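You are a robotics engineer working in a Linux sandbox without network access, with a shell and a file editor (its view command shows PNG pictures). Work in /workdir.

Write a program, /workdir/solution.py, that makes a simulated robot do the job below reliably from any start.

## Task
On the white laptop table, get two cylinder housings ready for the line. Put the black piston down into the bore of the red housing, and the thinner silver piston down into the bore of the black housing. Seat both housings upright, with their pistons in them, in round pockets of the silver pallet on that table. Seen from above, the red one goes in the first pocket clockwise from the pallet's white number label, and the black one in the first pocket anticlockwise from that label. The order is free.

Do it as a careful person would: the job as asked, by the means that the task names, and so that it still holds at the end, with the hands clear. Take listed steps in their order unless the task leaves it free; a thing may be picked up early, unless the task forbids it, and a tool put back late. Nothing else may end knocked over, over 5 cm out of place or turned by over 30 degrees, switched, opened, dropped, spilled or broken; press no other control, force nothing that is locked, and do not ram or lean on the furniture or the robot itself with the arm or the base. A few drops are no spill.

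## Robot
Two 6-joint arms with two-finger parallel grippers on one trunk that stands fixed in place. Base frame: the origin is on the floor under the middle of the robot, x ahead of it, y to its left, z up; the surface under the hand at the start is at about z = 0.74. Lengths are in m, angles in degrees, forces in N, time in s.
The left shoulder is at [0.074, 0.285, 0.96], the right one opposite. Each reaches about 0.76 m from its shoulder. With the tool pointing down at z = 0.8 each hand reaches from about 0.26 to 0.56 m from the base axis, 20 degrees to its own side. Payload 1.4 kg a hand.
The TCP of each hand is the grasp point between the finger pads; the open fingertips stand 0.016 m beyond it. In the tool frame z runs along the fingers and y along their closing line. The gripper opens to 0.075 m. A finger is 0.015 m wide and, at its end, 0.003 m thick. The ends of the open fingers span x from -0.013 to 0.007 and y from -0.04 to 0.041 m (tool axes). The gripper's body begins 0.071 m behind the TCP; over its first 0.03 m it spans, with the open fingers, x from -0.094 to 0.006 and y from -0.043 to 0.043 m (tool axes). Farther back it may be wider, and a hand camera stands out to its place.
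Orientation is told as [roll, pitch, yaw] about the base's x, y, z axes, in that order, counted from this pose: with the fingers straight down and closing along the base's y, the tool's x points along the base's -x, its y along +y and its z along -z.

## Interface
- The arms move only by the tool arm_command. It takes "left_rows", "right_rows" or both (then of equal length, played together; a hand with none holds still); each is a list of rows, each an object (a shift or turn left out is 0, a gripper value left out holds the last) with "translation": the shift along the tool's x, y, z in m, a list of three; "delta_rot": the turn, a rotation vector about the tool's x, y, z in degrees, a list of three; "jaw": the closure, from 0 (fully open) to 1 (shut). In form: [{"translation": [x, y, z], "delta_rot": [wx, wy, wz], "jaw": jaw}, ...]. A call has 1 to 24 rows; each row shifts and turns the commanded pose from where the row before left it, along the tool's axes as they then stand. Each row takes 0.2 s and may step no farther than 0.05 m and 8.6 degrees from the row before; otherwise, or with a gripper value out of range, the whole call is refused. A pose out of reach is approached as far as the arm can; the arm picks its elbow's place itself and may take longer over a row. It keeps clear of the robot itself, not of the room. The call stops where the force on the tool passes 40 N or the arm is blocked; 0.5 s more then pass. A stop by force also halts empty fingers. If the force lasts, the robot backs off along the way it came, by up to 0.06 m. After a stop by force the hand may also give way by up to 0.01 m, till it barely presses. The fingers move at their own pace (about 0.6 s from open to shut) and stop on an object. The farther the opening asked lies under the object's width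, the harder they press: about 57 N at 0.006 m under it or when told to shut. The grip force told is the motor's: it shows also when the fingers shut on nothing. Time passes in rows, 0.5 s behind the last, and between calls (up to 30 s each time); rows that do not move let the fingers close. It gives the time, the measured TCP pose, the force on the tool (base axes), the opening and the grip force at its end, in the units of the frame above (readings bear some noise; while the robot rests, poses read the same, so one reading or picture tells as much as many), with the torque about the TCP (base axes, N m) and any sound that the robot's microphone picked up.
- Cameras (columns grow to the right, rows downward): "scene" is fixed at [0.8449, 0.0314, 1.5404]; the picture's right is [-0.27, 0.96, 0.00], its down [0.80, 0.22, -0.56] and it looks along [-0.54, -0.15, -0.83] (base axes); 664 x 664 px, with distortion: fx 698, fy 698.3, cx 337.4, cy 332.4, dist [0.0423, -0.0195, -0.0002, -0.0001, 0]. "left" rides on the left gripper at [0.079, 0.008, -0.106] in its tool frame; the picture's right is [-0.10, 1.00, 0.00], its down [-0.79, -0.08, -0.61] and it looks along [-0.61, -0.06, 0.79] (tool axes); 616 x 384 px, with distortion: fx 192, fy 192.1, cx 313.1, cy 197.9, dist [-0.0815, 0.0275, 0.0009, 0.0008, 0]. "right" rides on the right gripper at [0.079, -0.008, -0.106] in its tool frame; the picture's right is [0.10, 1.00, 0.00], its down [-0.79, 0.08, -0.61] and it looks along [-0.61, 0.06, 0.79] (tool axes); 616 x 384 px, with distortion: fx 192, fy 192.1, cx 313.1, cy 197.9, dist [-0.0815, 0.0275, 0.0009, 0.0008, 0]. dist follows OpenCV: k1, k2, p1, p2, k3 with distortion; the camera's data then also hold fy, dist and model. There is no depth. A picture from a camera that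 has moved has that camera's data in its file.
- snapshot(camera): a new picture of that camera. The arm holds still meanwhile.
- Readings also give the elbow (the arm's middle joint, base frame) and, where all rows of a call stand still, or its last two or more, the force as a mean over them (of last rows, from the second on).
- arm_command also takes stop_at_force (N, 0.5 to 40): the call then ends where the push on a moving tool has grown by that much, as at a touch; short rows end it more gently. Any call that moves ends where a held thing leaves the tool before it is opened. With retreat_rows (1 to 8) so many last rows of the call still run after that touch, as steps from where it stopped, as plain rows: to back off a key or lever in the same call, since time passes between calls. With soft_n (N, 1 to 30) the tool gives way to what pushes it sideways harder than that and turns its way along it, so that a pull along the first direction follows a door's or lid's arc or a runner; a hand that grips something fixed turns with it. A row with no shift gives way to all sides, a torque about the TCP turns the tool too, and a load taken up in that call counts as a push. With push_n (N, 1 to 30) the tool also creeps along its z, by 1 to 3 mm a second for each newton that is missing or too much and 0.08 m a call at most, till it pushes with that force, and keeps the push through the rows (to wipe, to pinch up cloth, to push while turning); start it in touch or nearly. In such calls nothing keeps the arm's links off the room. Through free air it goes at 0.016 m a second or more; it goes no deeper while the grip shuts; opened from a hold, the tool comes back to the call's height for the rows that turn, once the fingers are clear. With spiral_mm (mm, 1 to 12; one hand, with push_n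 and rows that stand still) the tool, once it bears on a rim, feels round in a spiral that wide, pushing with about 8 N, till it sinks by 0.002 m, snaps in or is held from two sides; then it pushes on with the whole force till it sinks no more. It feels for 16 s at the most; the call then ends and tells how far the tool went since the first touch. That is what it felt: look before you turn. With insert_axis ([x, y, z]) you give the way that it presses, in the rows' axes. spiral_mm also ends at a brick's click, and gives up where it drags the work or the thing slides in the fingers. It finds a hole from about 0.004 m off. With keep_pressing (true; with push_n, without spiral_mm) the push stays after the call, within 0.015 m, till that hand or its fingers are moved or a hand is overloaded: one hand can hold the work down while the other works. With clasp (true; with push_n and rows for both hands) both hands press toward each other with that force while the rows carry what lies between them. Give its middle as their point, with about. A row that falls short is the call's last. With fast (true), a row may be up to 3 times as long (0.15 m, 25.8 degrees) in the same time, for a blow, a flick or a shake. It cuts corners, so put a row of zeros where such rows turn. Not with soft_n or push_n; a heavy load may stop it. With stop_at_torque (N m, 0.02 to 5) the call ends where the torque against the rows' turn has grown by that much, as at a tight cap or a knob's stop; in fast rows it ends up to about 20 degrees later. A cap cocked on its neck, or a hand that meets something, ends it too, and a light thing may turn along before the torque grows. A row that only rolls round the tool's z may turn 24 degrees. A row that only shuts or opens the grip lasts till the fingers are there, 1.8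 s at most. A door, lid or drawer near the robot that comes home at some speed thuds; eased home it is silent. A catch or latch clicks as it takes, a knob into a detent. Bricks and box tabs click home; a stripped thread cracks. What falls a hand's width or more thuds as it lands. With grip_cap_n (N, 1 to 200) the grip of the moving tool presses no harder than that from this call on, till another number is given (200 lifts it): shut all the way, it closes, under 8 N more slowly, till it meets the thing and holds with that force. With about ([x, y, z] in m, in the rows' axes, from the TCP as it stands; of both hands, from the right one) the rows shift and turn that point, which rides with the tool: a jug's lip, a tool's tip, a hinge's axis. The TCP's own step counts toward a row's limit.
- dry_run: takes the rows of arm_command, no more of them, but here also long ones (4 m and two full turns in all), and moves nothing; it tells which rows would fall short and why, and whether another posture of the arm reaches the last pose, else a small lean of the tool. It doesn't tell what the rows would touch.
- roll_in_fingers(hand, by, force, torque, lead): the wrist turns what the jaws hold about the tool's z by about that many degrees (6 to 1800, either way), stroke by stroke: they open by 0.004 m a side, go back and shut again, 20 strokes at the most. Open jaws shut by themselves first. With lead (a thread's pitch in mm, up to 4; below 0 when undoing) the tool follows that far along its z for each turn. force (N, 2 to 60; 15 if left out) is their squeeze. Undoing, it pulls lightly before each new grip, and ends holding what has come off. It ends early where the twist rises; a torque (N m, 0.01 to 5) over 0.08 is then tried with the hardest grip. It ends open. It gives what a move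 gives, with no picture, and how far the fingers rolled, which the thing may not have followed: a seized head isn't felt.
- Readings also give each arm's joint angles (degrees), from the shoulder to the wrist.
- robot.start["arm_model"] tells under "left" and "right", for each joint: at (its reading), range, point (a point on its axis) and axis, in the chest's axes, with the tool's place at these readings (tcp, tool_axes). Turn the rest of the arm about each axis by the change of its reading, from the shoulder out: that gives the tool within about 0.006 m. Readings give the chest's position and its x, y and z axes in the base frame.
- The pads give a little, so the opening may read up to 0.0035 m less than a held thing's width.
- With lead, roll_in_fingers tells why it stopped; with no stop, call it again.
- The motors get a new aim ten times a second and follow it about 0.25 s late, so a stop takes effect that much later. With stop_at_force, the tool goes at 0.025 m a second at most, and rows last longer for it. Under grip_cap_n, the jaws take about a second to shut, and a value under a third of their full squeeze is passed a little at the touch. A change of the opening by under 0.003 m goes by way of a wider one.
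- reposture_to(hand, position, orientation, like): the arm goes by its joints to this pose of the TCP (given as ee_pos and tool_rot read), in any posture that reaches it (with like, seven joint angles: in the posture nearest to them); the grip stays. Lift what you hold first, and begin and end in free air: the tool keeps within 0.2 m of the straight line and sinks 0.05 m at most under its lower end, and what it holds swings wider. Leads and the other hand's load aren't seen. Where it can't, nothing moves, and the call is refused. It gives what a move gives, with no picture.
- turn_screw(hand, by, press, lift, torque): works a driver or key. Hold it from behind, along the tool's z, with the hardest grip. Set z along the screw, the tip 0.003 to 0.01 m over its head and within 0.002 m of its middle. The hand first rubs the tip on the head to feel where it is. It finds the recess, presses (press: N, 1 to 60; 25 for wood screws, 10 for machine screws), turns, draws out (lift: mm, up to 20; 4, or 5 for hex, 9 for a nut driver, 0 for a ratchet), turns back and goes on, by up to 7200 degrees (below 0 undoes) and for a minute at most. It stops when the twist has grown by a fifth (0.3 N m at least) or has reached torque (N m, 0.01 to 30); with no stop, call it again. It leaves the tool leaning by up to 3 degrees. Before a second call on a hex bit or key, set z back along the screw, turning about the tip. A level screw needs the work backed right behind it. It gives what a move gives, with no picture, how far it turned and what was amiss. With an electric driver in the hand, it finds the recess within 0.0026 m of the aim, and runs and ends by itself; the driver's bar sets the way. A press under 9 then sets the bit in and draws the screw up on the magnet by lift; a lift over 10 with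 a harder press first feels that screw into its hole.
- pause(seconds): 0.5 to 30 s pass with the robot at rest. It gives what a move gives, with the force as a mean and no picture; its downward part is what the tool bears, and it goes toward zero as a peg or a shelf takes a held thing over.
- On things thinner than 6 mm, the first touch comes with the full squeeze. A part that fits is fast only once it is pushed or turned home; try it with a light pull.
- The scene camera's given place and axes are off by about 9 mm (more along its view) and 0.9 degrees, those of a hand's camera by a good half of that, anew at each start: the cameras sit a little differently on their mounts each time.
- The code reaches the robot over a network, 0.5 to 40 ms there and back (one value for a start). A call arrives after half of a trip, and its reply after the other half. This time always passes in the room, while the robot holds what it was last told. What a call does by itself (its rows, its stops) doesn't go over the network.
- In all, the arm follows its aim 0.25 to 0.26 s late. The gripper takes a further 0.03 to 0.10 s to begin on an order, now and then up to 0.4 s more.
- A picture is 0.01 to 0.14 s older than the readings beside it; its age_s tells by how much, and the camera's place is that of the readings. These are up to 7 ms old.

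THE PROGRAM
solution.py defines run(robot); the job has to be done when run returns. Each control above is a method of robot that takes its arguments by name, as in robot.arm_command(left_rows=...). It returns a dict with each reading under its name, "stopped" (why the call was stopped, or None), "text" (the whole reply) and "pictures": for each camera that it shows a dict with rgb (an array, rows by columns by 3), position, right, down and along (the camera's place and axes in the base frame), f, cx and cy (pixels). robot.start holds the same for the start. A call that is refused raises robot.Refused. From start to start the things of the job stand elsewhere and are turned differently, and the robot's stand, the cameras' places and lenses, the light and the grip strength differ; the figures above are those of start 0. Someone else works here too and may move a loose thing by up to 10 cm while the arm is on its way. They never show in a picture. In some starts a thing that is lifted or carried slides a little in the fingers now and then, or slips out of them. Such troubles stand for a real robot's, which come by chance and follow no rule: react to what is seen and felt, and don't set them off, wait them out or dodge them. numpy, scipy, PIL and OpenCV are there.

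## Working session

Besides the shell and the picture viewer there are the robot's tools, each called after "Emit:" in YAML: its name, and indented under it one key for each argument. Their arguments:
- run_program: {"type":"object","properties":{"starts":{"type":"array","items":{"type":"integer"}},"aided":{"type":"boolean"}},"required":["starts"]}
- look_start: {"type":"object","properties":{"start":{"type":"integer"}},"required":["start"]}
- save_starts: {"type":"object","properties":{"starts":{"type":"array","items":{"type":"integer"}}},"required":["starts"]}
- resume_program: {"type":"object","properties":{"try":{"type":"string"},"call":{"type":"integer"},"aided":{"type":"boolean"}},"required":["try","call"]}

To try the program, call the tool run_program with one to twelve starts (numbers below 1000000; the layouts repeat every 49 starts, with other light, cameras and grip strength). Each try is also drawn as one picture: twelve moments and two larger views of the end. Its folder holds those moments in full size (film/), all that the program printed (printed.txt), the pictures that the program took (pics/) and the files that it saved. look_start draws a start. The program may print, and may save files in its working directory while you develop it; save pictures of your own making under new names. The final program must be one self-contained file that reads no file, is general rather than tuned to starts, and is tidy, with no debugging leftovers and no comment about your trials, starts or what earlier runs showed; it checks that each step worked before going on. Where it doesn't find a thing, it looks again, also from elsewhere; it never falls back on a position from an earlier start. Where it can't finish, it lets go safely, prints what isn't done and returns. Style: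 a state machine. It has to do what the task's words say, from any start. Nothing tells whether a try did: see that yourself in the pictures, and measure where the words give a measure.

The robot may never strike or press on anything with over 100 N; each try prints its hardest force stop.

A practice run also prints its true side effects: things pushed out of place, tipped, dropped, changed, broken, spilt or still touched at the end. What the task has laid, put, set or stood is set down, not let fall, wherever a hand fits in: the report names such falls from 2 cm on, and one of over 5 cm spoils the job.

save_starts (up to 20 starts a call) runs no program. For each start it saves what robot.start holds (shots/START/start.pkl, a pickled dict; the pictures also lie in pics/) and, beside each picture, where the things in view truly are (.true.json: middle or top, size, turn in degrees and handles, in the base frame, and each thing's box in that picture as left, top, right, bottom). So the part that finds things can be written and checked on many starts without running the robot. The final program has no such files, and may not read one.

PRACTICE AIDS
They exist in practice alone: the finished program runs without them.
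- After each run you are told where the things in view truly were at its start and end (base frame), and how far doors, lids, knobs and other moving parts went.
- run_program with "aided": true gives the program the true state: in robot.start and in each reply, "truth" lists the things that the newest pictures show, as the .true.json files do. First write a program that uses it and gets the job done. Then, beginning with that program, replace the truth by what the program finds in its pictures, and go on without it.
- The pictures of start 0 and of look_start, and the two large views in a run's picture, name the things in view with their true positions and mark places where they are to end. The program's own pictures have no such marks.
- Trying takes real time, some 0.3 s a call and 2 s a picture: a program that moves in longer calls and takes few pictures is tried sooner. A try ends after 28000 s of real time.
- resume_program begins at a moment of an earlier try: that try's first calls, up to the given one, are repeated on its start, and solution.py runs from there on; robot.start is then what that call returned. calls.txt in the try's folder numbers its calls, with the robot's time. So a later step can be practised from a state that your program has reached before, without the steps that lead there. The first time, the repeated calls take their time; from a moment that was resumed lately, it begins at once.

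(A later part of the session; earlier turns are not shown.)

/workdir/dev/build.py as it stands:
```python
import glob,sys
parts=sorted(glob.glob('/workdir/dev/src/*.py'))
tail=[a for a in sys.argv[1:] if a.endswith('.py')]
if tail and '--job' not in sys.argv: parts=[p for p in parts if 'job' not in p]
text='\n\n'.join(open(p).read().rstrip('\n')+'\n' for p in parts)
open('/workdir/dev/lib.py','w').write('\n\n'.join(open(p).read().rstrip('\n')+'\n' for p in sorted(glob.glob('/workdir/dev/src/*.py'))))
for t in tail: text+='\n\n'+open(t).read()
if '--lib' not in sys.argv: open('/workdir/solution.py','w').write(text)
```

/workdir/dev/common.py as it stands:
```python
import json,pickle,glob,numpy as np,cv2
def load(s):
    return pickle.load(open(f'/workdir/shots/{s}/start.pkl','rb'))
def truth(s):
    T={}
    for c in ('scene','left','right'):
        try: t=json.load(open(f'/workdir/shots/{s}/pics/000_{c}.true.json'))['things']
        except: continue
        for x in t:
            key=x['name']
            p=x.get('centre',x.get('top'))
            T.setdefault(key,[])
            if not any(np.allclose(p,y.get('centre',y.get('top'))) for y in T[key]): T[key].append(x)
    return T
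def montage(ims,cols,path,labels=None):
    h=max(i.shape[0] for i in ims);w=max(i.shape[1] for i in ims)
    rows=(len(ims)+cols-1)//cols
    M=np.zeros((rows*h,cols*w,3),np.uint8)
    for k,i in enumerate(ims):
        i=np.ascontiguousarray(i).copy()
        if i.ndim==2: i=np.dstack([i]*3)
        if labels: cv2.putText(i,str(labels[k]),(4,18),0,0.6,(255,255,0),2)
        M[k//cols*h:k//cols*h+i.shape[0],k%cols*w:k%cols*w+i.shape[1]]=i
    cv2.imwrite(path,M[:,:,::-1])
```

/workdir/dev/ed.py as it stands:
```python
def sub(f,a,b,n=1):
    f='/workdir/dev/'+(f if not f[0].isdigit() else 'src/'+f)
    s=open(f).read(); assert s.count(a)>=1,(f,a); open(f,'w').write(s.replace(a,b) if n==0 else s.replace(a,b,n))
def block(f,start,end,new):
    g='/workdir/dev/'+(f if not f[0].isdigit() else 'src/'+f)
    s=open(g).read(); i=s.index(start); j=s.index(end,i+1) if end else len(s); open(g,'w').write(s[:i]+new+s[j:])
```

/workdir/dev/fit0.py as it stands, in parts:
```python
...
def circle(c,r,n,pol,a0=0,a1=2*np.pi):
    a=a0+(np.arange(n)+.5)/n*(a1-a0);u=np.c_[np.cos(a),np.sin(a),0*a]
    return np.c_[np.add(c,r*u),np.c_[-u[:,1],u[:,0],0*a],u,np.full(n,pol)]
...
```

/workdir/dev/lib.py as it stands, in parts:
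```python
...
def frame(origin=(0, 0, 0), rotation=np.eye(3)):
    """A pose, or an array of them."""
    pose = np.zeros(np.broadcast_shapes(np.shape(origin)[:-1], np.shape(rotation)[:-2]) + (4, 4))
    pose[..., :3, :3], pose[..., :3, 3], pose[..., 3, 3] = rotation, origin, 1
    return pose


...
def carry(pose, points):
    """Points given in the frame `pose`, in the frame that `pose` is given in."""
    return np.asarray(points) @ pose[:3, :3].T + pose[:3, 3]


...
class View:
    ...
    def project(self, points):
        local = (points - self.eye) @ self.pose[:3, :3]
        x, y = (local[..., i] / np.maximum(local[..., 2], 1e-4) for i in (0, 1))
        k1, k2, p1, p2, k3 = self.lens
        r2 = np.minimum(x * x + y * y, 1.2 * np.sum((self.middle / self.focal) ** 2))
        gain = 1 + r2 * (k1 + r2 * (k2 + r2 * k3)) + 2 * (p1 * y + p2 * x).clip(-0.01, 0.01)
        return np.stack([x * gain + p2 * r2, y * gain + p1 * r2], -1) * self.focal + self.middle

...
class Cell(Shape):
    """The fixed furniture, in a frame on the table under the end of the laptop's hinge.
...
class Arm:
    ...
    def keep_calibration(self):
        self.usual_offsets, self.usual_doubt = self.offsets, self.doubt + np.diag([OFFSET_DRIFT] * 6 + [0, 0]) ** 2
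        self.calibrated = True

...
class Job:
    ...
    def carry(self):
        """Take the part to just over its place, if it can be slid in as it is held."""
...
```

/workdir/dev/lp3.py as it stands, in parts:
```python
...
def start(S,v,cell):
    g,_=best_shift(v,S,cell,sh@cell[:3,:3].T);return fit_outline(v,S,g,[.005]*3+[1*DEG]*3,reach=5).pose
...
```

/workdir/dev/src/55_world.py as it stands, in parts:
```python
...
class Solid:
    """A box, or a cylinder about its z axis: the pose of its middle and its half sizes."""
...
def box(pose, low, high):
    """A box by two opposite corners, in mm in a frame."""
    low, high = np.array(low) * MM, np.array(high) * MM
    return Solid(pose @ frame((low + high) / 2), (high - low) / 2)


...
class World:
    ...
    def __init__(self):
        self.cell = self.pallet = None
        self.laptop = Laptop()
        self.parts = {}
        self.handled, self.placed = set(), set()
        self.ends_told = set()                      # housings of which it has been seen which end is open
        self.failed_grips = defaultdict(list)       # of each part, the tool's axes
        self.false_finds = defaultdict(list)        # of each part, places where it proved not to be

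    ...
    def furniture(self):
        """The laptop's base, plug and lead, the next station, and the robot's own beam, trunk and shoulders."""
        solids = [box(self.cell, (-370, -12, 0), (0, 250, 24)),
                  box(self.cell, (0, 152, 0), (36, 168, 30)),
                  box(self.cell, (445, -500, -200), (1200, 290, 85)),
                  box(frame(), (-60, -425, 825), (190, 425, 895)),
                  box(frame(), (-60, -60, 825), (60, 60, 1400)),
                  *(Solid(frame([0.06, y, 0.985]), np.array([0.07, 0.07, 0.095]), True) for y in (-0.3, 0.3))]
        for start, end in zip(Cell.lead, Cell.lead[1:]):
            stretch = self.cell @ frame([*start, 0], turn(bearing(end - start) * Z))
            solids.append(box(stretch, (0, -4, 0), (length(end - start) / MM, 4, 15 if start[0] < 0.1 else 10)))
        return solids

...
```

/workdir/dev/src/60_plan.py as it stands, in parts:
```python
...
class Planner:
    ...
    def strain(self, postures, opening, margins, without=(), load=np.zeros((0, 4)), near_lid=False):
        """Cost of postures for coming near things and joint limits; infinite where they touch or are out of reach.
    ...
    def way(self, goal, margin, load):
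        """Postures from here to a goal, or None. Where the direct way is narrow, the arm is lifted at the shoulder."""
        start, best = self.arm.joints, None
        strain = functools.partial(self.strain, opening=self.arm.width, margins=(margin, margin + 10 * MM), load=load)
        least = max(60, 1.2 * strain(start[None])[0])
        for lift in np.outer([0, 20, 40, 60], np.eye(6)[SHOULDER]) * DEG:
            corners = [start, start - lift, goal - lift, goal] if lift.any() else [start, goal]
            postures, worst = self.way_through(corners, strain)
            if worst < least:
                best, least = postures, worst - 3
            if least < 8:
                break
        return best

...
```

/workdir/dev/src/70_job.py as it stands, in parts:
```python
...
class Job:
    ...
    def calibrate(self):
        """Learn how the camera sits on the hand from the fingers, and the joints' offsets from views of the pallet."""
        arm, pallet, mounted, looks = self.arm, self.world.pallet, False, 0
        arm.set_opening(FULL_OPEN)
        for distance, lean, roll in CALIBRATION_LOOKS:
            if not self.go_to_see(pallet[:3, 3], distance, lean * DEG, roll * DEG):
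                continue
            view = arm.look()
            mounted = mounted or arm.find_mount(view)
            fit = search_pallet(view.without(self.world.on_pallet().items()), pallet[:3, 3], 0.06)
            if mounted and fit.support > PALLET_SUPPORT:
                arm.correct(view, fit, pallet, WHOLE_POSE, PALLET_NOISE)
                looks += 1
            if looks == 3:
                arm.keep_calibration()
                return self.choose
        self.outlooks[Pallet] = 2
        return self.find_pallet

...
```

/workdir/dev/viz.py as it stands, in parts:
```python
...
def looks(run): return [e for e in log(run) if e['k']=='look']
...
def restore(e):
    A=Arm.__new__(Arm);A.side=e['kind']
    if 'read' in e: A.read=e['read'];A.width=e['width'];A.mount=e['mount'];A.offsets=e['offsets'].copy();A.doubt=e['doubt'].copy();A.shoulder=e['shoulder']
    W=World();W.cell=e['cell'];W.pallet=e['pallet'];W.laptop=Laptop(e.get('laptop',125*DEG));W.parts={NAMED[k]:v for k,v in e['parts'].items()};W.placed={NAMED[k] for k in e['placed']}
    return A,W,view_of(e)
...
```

```bash
cd /workdir/dev; cat > /tmp/e.py <<'E'
from ed import *
sub('55_world.py','''        self.cell = self.pallet = None
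''','''        self.cell = self.pallet = None
        self.trunk = frame()                        # the robot's base frame; the scene camera sets the world's
''')
sub('55_world.py','''                  box(frame(), (-60, -425, 825), (190, 425, 895)),
                  box(frame(), (-60, -60, 825), (60, 60, 1400)),
                  *(Solid(frame([0.06, y, 0.985]), np.array([0.07, 0.07, 0.095]), True) for y in (-0.3, 0.3))]
''','''                  box(self.trunk, (-60, -425, 825), (190, 425, 895)),
                  box(self.trunk, (-60, -60, 825), (60, 60, 1400))]
        for y in (-0.3, 0.3):
            solids.append(Solid(self.trunk @ frame([0.06, y, 0.985]), np.array([0.07, 0.07, 0.095]), True))
''')
sub('70_job.py','''                arm.keep_calibration()
''','''                arm.keep_calibration()
                self.world.trunk = frame(arm.base - arm.shoulder)
''')
sub('60_plan.py','''        least = max(60, 1.2 * strain(start[None])[0])
''','''        at_start, at_goal = strain(np.array([start, goal]))
        least = 1.2 * max(50, at_start, np.nan_to_num(at_goal, posinf=0))
''')
E
PYTHONPATH=.:$PYTHONPATH python /tmp/e.py; python build.py --lib; cat src/65_watch.py; grep -n "lead" src/*.py | cut -c1-200; grep -v "      fit\|      search" ../runs/038_start235/log.txt | awk '/approach black housing/{f=1} f' | head -90 | cut -c1-200
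```

```text
# ---------------------------------------------------------------- keeping track

PALLET_SUPPORT = 0.45
PALLET_NOISE = [0.5 * MM] * 3 + [0.15 * DEG] * 3
PART_NOISE = [1 * MM] * 6
LAPTOP_NOISE = [5 * MM] * 2 + [1 * MM] * 4
ARM_ERROR = 12 * MM                             # the most by which a thing seems to move from one posture to another
HEIGHT, PLACE, HEIGHT_AND_TILT, WHOLE_POSE = [2], [0, 1, 2], [2, 3, 4], [0, 1, 2, 3, 4, 5]
SURE, LIKELY, POSSIBLE = 0.82, 0.68, 0.55       # merits of a part's fit


def discover(view, world, part, centre, half, least):
    """Look for a part within `half` of a place, on all that it might rest on; whether it has the least merit."""
    solids = world.obstacles([part])
    taken = [(other.middle(pose), other.radius + 4 * MM) for other, pose in world.parts.items()
             if other not in world.placed | {part}]
    taken += [(place, 15 * MM) for place in world.false_finds[part] if least < SURE]

    def possible(place, floor):
        return (world.floor_at(place) == floor and view.scale(place) * part.radius > 4.8
                and all(length((place - middle)[:2]) > size for middle, size in taken)
                and screened(solids, view.eye, np.r_[place[:2], floor + part.height], 0) == 0)

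    found, housing = None, world.housing_for.get(part)
    for floor in FLOORS:
        if floor != TABLE_Z and part not in world.handled:
            least = max(least, SURE)
        if floor != HOUSING_TOP_Z:
            fit = search_part(view, part, centre, half, floor, functools.partial(possible, floor=floor))
        elif housing in world.placed:
            fit = fit_resting(view, part.perched, [world.seat(housing)[:3, 3]], 16 * MM, floor - 2 * MM)
        else:
            continue
        if fit and fit.merit > least and possible(part.middle(fit.pose), floor):
            found, least = come_to_rest(part, fit.pose, fit.covariance, floor), fit.merit + 0.05
        if found is not None and least > 0.95:
            break
    if found is not None:
        world.parts[part] = found
        world.ends_told.discard(part)
    return found is not None


def come_to_rest(part, pose, covariance, floor):
    """A fitted pose brought onto its floor, mostly along the line of sight, where the fit is least sure."""
    pose = shifted(pose, covariance[:3, 2] / (covariance[2, 2] + PART_NOISE[2] ** 2) * (floor - part.lowest(pose)))
    upright = abs(pose[2, 2]) > np.cos(8 * DEG)
    return part.resting(part.middle(pose), np.sign(pose[2, 2]) * Z if upright else pose[:3, 2], floor)


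class Observer:
    """Brings the world and an arm's offsets up to date from that arm's pictures."""

    def __init__(self, arm, world):
        self.arm, self.world = arm, world

    def pallet(self, view, held=()):
        """Whether the pallet shows within a finger's width of where it was."""
        clear = view.without([*self.world.on_pallet().items(), *held])
        shifts = grid(span(15 * MM, MM), span(15 * MM, MM), span(5 * MM, 5 * MM))
        turned = self.world.pallet @ frame(rotation=turns(Z, span(3 * DEG, 3 * DEG)))
        guesses = [best_shift(clear, Pallet, guess, shifts)[0] for guess in turned]
        fit = max((fit_outline(clear, Pallet, guess, [5 * MM] * 3 + [1.5 * DEG] * 3, reach=3) for guess in guesses),
                  key=lambda fit: fit.evidence)
        if fit.support < 0.9 * PALLET_SUPPORT or fit.evidence < 20:
            return False
        level = levelled(fit.pose, Pallet.top_z)
        self.world.move_pallet(self.arm.correct(view, fit, level, HEIGHT_AND_TILT, PALLET_NOISE))
        return True

    def laptop(self, view):
        """Place the laptop anew, if enough of its corner shows."""
        clear = view.without(self.world.parts.items())
        steps = span(18 * MM, 1.5 * MM)
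        guess, _ = best_shift(clear, self.world.laptop, self.world.cell, grid(steps, steps, [0]))
        fit = fit_outline(clear, self.world.laptop, guess, [5 * MM, 5 * MM, 1.5 * MM, 0.5 * DEG, 0.5 * DEG, DEG])
        if fit.support > 0.55 and fit.evidence > 40:
            self.world.cell = levelled(fit.pose, TABLE_Z)

    def lid(self, view):
        """Whether the laptop's screen shows; if so, the laptop is placed anew, with the angle of its lid."""
        world, steps, angles = self.world, span(18 * MM, 3 * MM), np.arange(55, 136, 5) * DEG
        shifts = grid(steps, steps, span(6 * MM, 6 * MM))
        starts = sorted((best_shift(view, Screen, lid, shifts) for lid in world.cell @ Laptop(angles).lid),
                        key=lambda start: -start[1])
        fit = max((fit_outline(view, Screen, guess, [5 * MM] * 3 + [1.5 * DEG] * 3) for guess, _ in starts[:3]),
                  key=lambda fit: fit.evidence)
        if fit.support < 0.6 or fit.seen < 0.3:
            return False
        lid = self.arm.correct(view, fit, world.cell @ world.laptop.lid, PLACE, LAPTOP_NOISE)
        world.cell = levelled(lid, TABLE_Z)
        world.laptop = Laptop(angle_between(lid[:3, 1], world.cell[:3, 1]))
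        return True

    def in_front_hidden(self, view, place):
        """A copy of the view without the parts that are nearer than a place."""
        distance = length(place - view.eye) - 3 * MM
        return view.without((part, pose) for part, pose in self.world.parts.items()
                            if length(part.middle(pose) - view.eye) < distance)

    def part(self, view, part, half, anew=False, known=HEIGHT):
        """Whether a loose part shows within `half` of where it was, or None if that place is out of sight.

        `anew` also asks how it lies. In the `known` directions, a small difference is put down to the arm.
        """
        world = self.world
        on_pallet = part in world.on_pallet()
        if on_pallet:
            self.pallet(view)
        before = world.parts[part]
        middle = part.middle(before)
        floor = world.floor_at(middle) or TABLE_Z
        may_be_sunk = on_pallet and part.kind == "housing" and before[2, 2] > 0.7
        shape = part.sunk if may_be_sunk else part.perched if floor == HOUSING_TOP_Z else part
        clear = shape.undisturbed(self.in_front_hidden(view, middle), middle)
        fit = fit_part(clear, shape, [before], half, 2 * DEG if tilt_of(before) < DEG else 6 * DEG)
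        if anew and not may_be_sunk:
            fit = max(fit, fit_resting(clear, shape, [middle], half, floor), key=lambda fit: fit.merit)
        _, pixels, _ = in_picture(clear, shape.outline(carry(inverse(before), view.eye)), before)
        in_sight = clear.shows(pixels).mean() - screened(world.obstacles(), view.eye, middle, 8 * MM) > 0.6
        jump = length((part.middle(come_to_rest(part, fit.pose, fit.covariance, floor)) - middle)[:2])
        if fit.merit < (POSSIBLE if in_sight and (may_be_sunk or jump < half + 2 * MM) else SURE):
            return False if in_sight else None
        pose = fit.pose
        if fit.merit > LIKELY and not on_pallet:
            known = known if length(part.middle(pose) - middle) < ARM_ERROR else HEIGHT
            pose = self.arm.correct(view, fit, part.resting(middle, pose[:3, 2], floor), known, PART_NOISE)
        if not may_be_sunk:
            pose = come_to_rest(part, pose, fit.covariance, floor)
        world.parts[part] = self.ends(view, part, pose) if anew and part.kind == "housing" else pose
        return True

    def ends(self, view, part, pose):
        """A housing's new pose with the open end where the picture shows it, or else where it was."""
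        told, kept = right_way_up(view, part, pose), pose[:3, 2] @ self.world.parts[part][:3, 2]
        if told is not None:
            self.world.ends_told.add(part)
            return told
        if abs(kept) < 0.8:
            self.world.ends_told.discard(part)
        return pose if kept > -0.2 else end_for_end(part, pose)

    def neighbours(self, view, part):
        """Place anew the loose parts near a part, which the fingers must miss."""
        world, place = self.world, self.world.parts[part][:3, 3]
        for other, pose in list(world.parts.items()):
            if other != part and other not in world.on_pallet() and length(pose[:3, 3] - place) < 0.12:
                fit = fit_part(view, other, [pose], 16 * MM, 2 * DEG if tilt_of(pose) < DEG else 6 * DEG)
                if fit.merit > LIKELY:
                    world.parts[other] = come_to_rest(other, fit.pose, fit.covariance, other.lowest(pose))

    def hold(self, view, part, hold):
        """The hold as the picture shows it; the part may have sunk or turned between the pads."""
        tool, shape = self.arm.tool, part.aloft
        gripped = frame(carry(hold, part.grip_point))
        closing = tool[:3, 1]
        across = unit(np.cross(closing, part.middle(tool @ hold) - view.eye))
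        shifts = grid(np.arange(-4, 21) * MM, span(2 * MM, MM)) @ [closing * closing[2] - Z, across]
        turned = tool @ gripped @ frame(rotation=turns(Y, span(35 * DEG, 7 * DEG))) @ inverse(gripped) @ hold
        starts = sorted((best_shift(view, shape, guess, shifts) for guess in turned), key=lambda start: -start[1])
        guesses = [tool @ hold] + [pose for pose, _ in starts[:3]]
        axes = np.c_[across, closing, np.cross(across, closing)]
        spread = np.array([1.5 * MM, 0.5 * MM, 0.6 * MM, 0.5 * DEG, 2 * DEG, 0.5 * DEG])
        kept, *slid = (fit_outline(view, shape, guess, spread, axes, 3) for guess in guesses)
        best = max(kept, *slid, key=lambda fit: 1.2 * fit.evidence + 3 if fit is kept else fit.evidence)
        if best.support < 0.3:
            return hold
        seen = inverse(tool) @ best.pose
        return hold_with(seen[:3, 3], lean_of(seen[:3, 2]))

    def housing(self, view, part, held=()):
        """Whether a housing may be in its pocket; where it shows well, it is placed anew."""
        clear, seat = view.without(held), self.world.seat(part)
        fit = fit_outline(clear, part.sunk, seat, [0.8 * MM] * 2 + [0.2 * MM] + [0.3 * DEG] * 3, reach=2.5)
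        if fit.support > 0.3:
            self.world.parts[part] = fit.pose
        return fit.support > 0.3 or fit.seen < 0.3 or likeness(clear, part.sunk, seat) > 0.5

    def seating(self, view, part):
        """How much better a housing fits down in its pocket than otherwise, from -1 to 1, and the best other pose."""
        seat, shape = self.world.seat(part), part.sunk
        on_rim = [part.resting(seat[:3, 3] - MM * way, unit(Z + 0.115 * way), seat[2, 3])
                  for way in heading(np.arange(6) * 60 * DEG)]
        spread = [0.4 * MM] * 2 + [0.2 * MM] + [0.3 * DEG] * 3
        down, *rivals = (fit_outline(view, shape, pose, spread, reach=2) for pose in [seat, *on_rim])
        loose = fit_part(view, shape, [shifted(seat, Pallet.pocket_depth * Z), *on_rim], 12 * MM, 4 * DEG)
        off_seat = length(loose.pose[:3, 3] - seat[:3, 3]) > 3.5 * MM or tilt_of(loose.pose) > 4 * DEG
        if off_seat and loose.merit > POSSIBLE:
            rivals.append(loose)
        rival = max(rivals, key=lambda fit: fit.evidence)
        if max(down.support, rival.support) < 0.35:
            return (0.0 if likeness(view, shape, seat) > 0.65 else -0.5), None
        return (down.evidence - rival.evidence) / max(down.evidence, rival.evidence), rival.pose

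    def piston_seated(self, view, part):
        """Whether a piston's rod is as low in the bore as it can be, with nothing of its colour on the housing."""
        seat, housing = self.world.seat(part), self.world.housing_for[part]
        shifts = grid(span(MM, 0.5 * MM), span(MM, 0.5 * MM), np.arange(-3, 26) * MM)
        pose, score = best_shift(view, RodEnd(part), seat, shifts)
        radii = np.mean([radius for radius, _ in housing.rings]), housing.radius - 3.5 * MM
        face = np.vstack([ring(radius, housing.height - BORE_FLOOR, 36, 0)[:, :3] for radius in radii])
        face = face[~part.covers(face, carry(inverse(seat), view.eye))]
        pixels = view.project(np.vstack([carry(seat, face), carry(pose, ring(3 * MM, part.height, 12, 0)[:, :3])]))
        face, end = np.split(np.log(sample(view.rgb @ RodEnd.channel, pixels) + 10) * (1 if part.shiny else -1), [-12])
        contrast = end.mean() - np.median(face)
        strays = np.mean(face - np.median(face) > 0.6 * contrast)
        return score > 8.5 and pose[2, 3] - seat[2, 3] < 5 * MM and contrast > 0.55 and strays < 0.13
src/30_shapes.py:193:    lead = np.array([[35, 162], [100, 167], [190, 182], [250, 187], [310, 181], [370, 159], [430, 118]]) * MM
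src/50_find.py:57:    """Fit of the laptop, the paper and the table's edges, starting from the green lead and the dark laptop."""
src/50_find.py:63:    lead, laptop = np.zeros((2, 2 * middle + 1, 2 * middle + 1), np.float32)
src/50_find.py:64:    drawn = [np.int32(np.round((points - Cell.work_middle[:2]) / step + middle)) for points in (Cell.lead, Cell.laptop)]
src/50_find.py:65:    cv2.polylines(lead, drawn[:1], False, 30.0, 2)
src/50_find.py:67:    pattern = np.dstack([lead, laptop - cv2.GaussianBlur(laptop, (0, 0), 4)])
src/55_world.py:83:        """The laptop's base, plug and lead, the next station, and the robot's own beam, trunk and shoulders."""
src/55_world.py:91:        for start, end in zip(Cell.lead, Cell.lead[1:]):
src/70_job.py:100:        """Travel to a posture round all that is in the way; if the arm is stopped, the way out leads a little back."""
  63.2 c42 approach black housing r w56.2 q[44. 42. 80. 41. -1.  1.] cpu13
    grasp cost 1.7 lean -5 skew 0 far [ 0.  0. 60.] at [ 375.  -199.2  740. ] tilt 0
    look 11 right
    correct sup 0.62 ev 41 dev [0.1] offs [ 0.9 -0.3  0.1 -2.4  1.4 -1.  -3.1 15. ]
    part True moved [-0.9 -3.3  0. ] tilt 0
    look 12 right
    correct sup 0.46 ev 25 dev [1.] offs [ 0.9 -0.5  0.2 -2.4  1.4 -1.  -2.8 15.1]
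    part True moved [ 0.5 -0.6  0. ] tilt 0
    look 13 right
    correct sup 0.41 ev 21 dev [1.] offs [ 0.9 -0.8  0.5 -2.6  1.4 -0.9 -2.1 15.4]
    part True moved [-0.   1.4  0. ] tilt 0
  72.5 c50 grip black housing r w56.2 q[ 23.  35. 114.  36.   3. -67.] cpu13
    grasp error (tool) [ 1.2 -0.7 -1.1]
    STOP/SOUND stopped in row 1 (right hand): the force on the tool passed its limit at 40 N (the readings are from after the stop); the commanded pose is now the measured one [] [0.4, 0.3, -0.2]
    PRINT grip: stopped in row 1 (right hand): the force on the tool passed its limit at 40 N (the readings are from after the stop); the commanded pose is now the measured one
  74.4 c52 recover black housing r w41.0 q[ 23.  34. 114.  36.   4. -67.] cpu13
    anchored None
    anchored None
  80.6 c59 choose black housing r w56.1 q[ 23.  25. 107.  53.   3. -67.] cpu13
  80.6 c59 approach black housing r w56.1 q[ 23.  25. 107.  53.   3. -67.] cpu14
    grasp cost 0.8 lean -0 skew 0 far [ 0.  0. 60.] at [ 374.5 -201.8  740. ] tilt 0
    look 14 right
    correct sup 0.68 ev 45 dev [-1.8] offs [ 0.9 -0.4  0.6 -2.6  1.4 -1.  -2.2 15.3]
    part True moved [ 2.3 -6.6  6.2] tilt 18
  87.1 c63 choose black housing r w56.1 q[ 14.  31. 103.  49.  -1.   0.] cpu14
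  87.1 c63 approach black housing r w56.1 q[ 14.  31. 103.  49.  -1.   0.] cpu15
    grasp cost 1.5 lean 5 skew 0 far [-18.3   4.3  57. ] at [ 376.8 -208.3  746.2] tilt 18
    look 15 right
    correct sup 0.53 ev 34 dev [1.7] offs [ 0.9 -0.4  0.1 -2.5  1.4 -1.  -3.  15.1]
    part True moved [4.6 0.9 0.1] tilt 19
    look 16 right
    correct sup 0.49 ev 29 dev [1.5] offs [ 0.9 -0.8  0.3 -2.7  1.5 -1.  -2.5 15.4]
    part True moved [ 1.2 -0.3  0.1] tilt 19
    look 17 right
    correct sup 0.41 ev 22 dev [0.2] offs [ 0.9 -0.8  0.3 -2.7  1.5 -1.  -2.4 15.4]
    part True moved [ 0.   0.7 -0.1] tilt 19
  96.5 c71 grip black housing r w56.1 q[ 23.  24. 132.  10.   6. -53.] cpu15
    grasp error (tool) [-0.2 -2.  -0.7]
  99.5 c74 lift black housing r w38.7 q[ 23.  24. 132.  10.   6. -53.] cpu15
    look 18 right
    hold [ 1.5  0.3 26.2] lean 0.9 change [-0.   0.3  0.2] -1.9   
 101.7 c77 carry black housing r w38.7 q[ 25.  12. 133.  21.   7. -51.] cpu15
 104.7 c78 align black housing r w38.7 q[44. 39. 86. 65. -1.  1.] cpu16
    look 19 right
    hold [ 1.4  0.3 26.4] lean -0.3 change [-0.1  0.1  0.2] -1.3  est [-5.3 -5.3 45.5] t7 TRUE [-7. -1. 44.] t9
    correct sup 0.79 ev 115 dev [-0.7  0.1 -0.1] offs [ 0.9 -0.3  0.2 -2.7  1.4 -1.  -3.  15.2]
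    pallet True moved [ 2.1 -3.5  0. ]
    look 20 right
    hold [ 1.3  0.2 26.5] lean -0.3 change [-0.1 -0.1  0.1] 0.1  est [-2.6 -2.6 28.3] t8 TRUE [-3. -2. 28.] t10
    correct sup 0.78 ev 111 dev [ 0.2 -0.2  0.2] offs [ 0.9 -0.4  0.3 -2.6  1.4 -1.  -2.8 15.3]
    pallet True moved [ 0.1 -1.   0.1]
    before nudge [-5.5  0.8 16.1]
    finger height 9.4
 109.5 c83 land black housing r w38.7 q[43. 42. 87. 62. -1.  0.] cpu17
    slide cost 0.5 tilt 8 off [-7.   0.3 16.5] droop [ 0.1  0.  -0.3  0.6 -0.2 -0. ]
    pressed to [-8.5  0.9  3.9] [2.3, 2.5, 4.7]
 111.2 c84 slide black housing r w38.7 q[43. 43. 88. 60. -1.  0.] cpu17
    pressed to [0.3 1.5 4. ] [-4.0, -3.8, 2.4]
    pressed to [2.6 1.8 4.1] [-4.8, -4.1, 2.3]
    pressed to [2.6 1.8 0.9] [3.2, 3.4, 2.0]
 116.3 c87 release black housing r w38.7 q[43. 39. 95. 51. -1.  1.] cpu17
 119.2 c90 inspect black housing r w56.0 q[43. 35. 91. 58. -1.  1.] cpu17
    look 21 right
    correct sup 0.68 ev 131 dev [ 1.4 -0.4 -0. ] offs [ 0.7 -0.3 -0.3 -1.9  1.6 -1.3 -4.8 15.5]
    pallet True moved [0.1 1.8 0. ]
    seating 0.63 TRUE [ 1.  1. 12.] t0
    housing True [0.1 0.3 0.1] tilt 0.1
 121.1 c92 choose black housing r w56.0 q[ 44.  19. 116.  28.  -1.   2.] cpu17
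 121.1 c92 approach black piston r w56.0 q[ 44.  19. 116.  28.  -1.   2.] cpu17
    grasp cost 0.1 lean 45 skew 0 far [ 0.  0. 60.] at [ 677.3 -208.9  740. ] tilt 0
    look 22 right
    correct sup 0.71 ev 27 dev [0.5] offs [ 0.8 -0.3 -0.  -2.3  1.5 -1.1 -3.7 15.2]
    part True moved [5.7 4.3 0. ] tilt 0
    look 23 right
    correct sup 0.69 ev 27 dev [-0.4] offs [ 0.8 -0.3 -0.1 -2.3  1.4 -1.1 -3.7 15.2]
    part True moved [-0.8  1.8  0. ] tilt 0
    look 24 right
    correct sup 0.64 ev 25 dev [0.6] offs [ 0.8 -0.3 -0.  -2.3  1.4 -1.1 -3.6 15.2]
    part True moved [2.9 0.2 0. ] tilt 0
 133.9 c101 grip black piston r w23.7 q[ 7. 65. 63. 10. -1.  2.] cpu18
    grasp error (tool) [-1.9  0.3 -0.3]
 136.8 c104 lift black piston r w7.3 q[ 7. 65. 63. 10. -1.  2.] cpu18
    look 25 right
    hold [16.1  0.6 24.7] lean 43.1 change [-0.3  0.6 -0.4] -1.8   
 139.3 c107 carry black piston r w7.3 q[ 7. 58. 62. 17. -1.  2.] cpu18
 144.2 c108 align black piston r w7.3 q[43. 35. 88. 37. -2.  1.] cpu18
    look 26 right
    hold [16.1  0.6 24.3] lean 43.4 change [-0.1  0.  -0.4] 0.2  est [-0.4 -2.1 63.4] t21 TRUE [-3. -7. 65.] t22
    correct sup 0.66 ev 93 dev [-0.  -0.1  0.1] offs [ 0.8 -0.3  0.1 -2.3  1.4 -1.1 -3.4 15.1]
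    pallet True moved [-1.7  2.5 -0.1]
```

```bash
cd /workdir/dev; cat > /tmp/a.py <<'E'
from viz import *
L=looks('038_start235')
ims=[]
for n in (11,13,14,15,17,18):
    e=L[n];A,W,v=restore(e)
    im=e['rgb'].copy()
    pts=carry(W.cell,np.c_[Cell.lead,np.full(len(Cell.lead),.005)])
    pts=np.vstack([np.linspace(a,b,12) for a,b in zip(pts,pts[1:])])
    im=cv2.resize(im,None,fx=2,fy=2,interpolation=cv2.INTER_CUBIC)
    for u in v.project(pts):
        if np.isfinite(u).all(): cv2.circle(im,tuple((u*2).clip(-1e4,1e4).astype(int)),2,(255,0,255),-1)
    ims.append(im[120:620,380:900])
cv2.imwrite('/tmp/a.png',np.vstack([np.hstack(ims[:3]),np.hstack(ims[3:])])[...,::-1])
E
PYTHONPATH=.:$PYTHONPATH python /tmp/a.py
```

```text
(no output)
```

View /tmp/a.png

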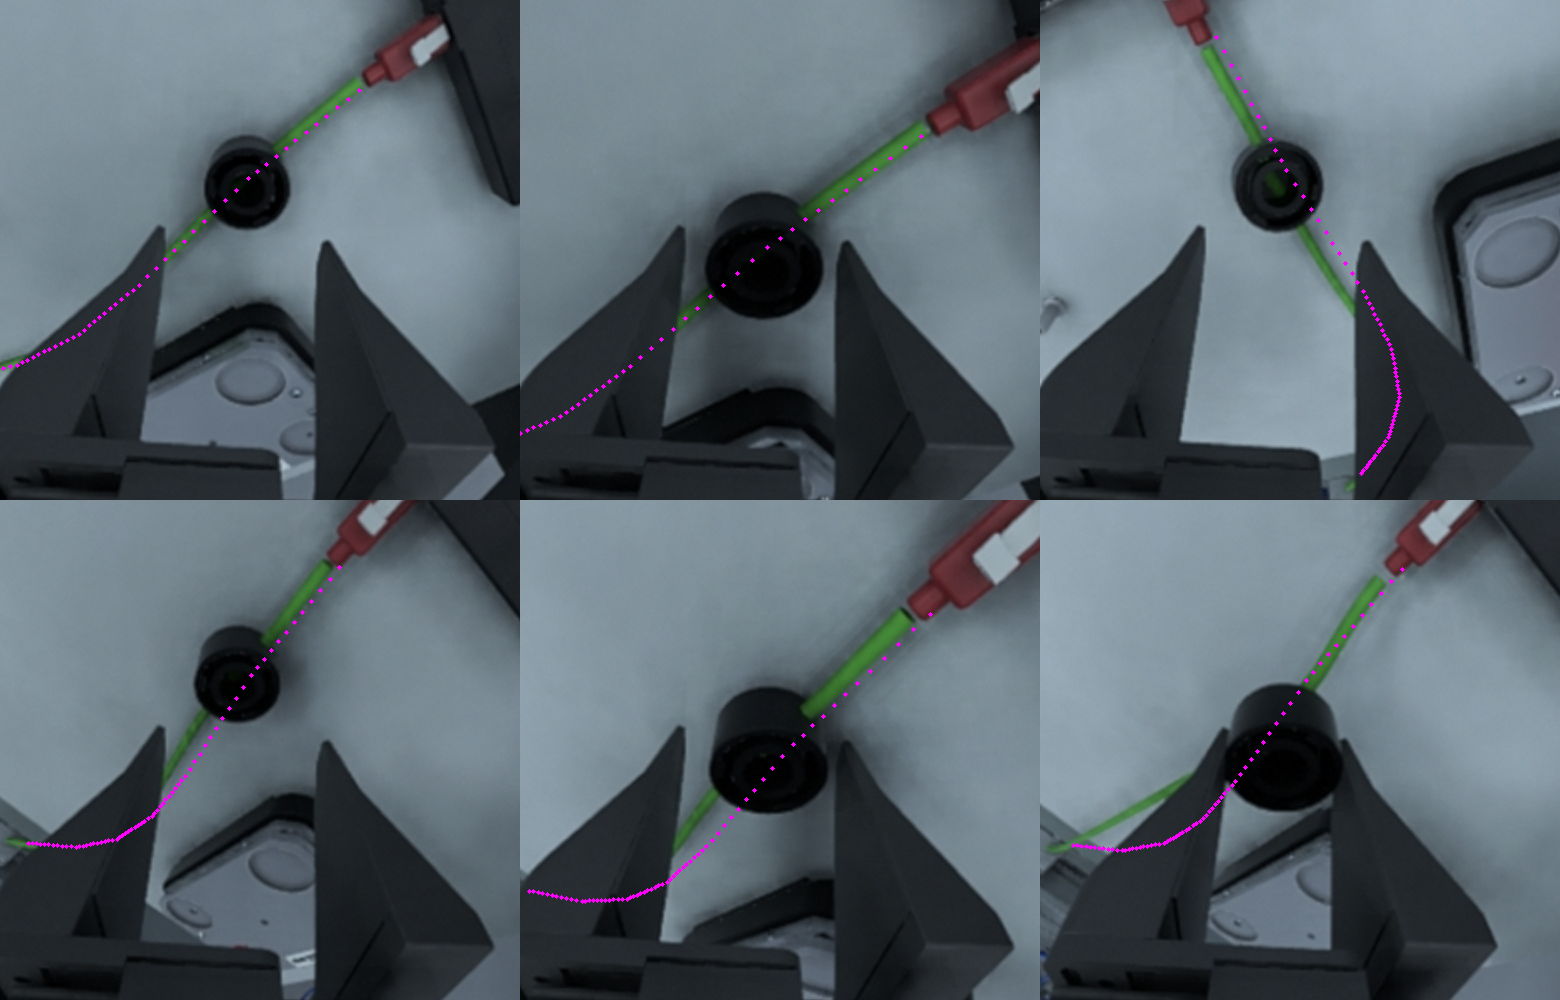

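```bash
cd /workdir/dev; python build.py dbg.py --job
```

```text
(no output)
```

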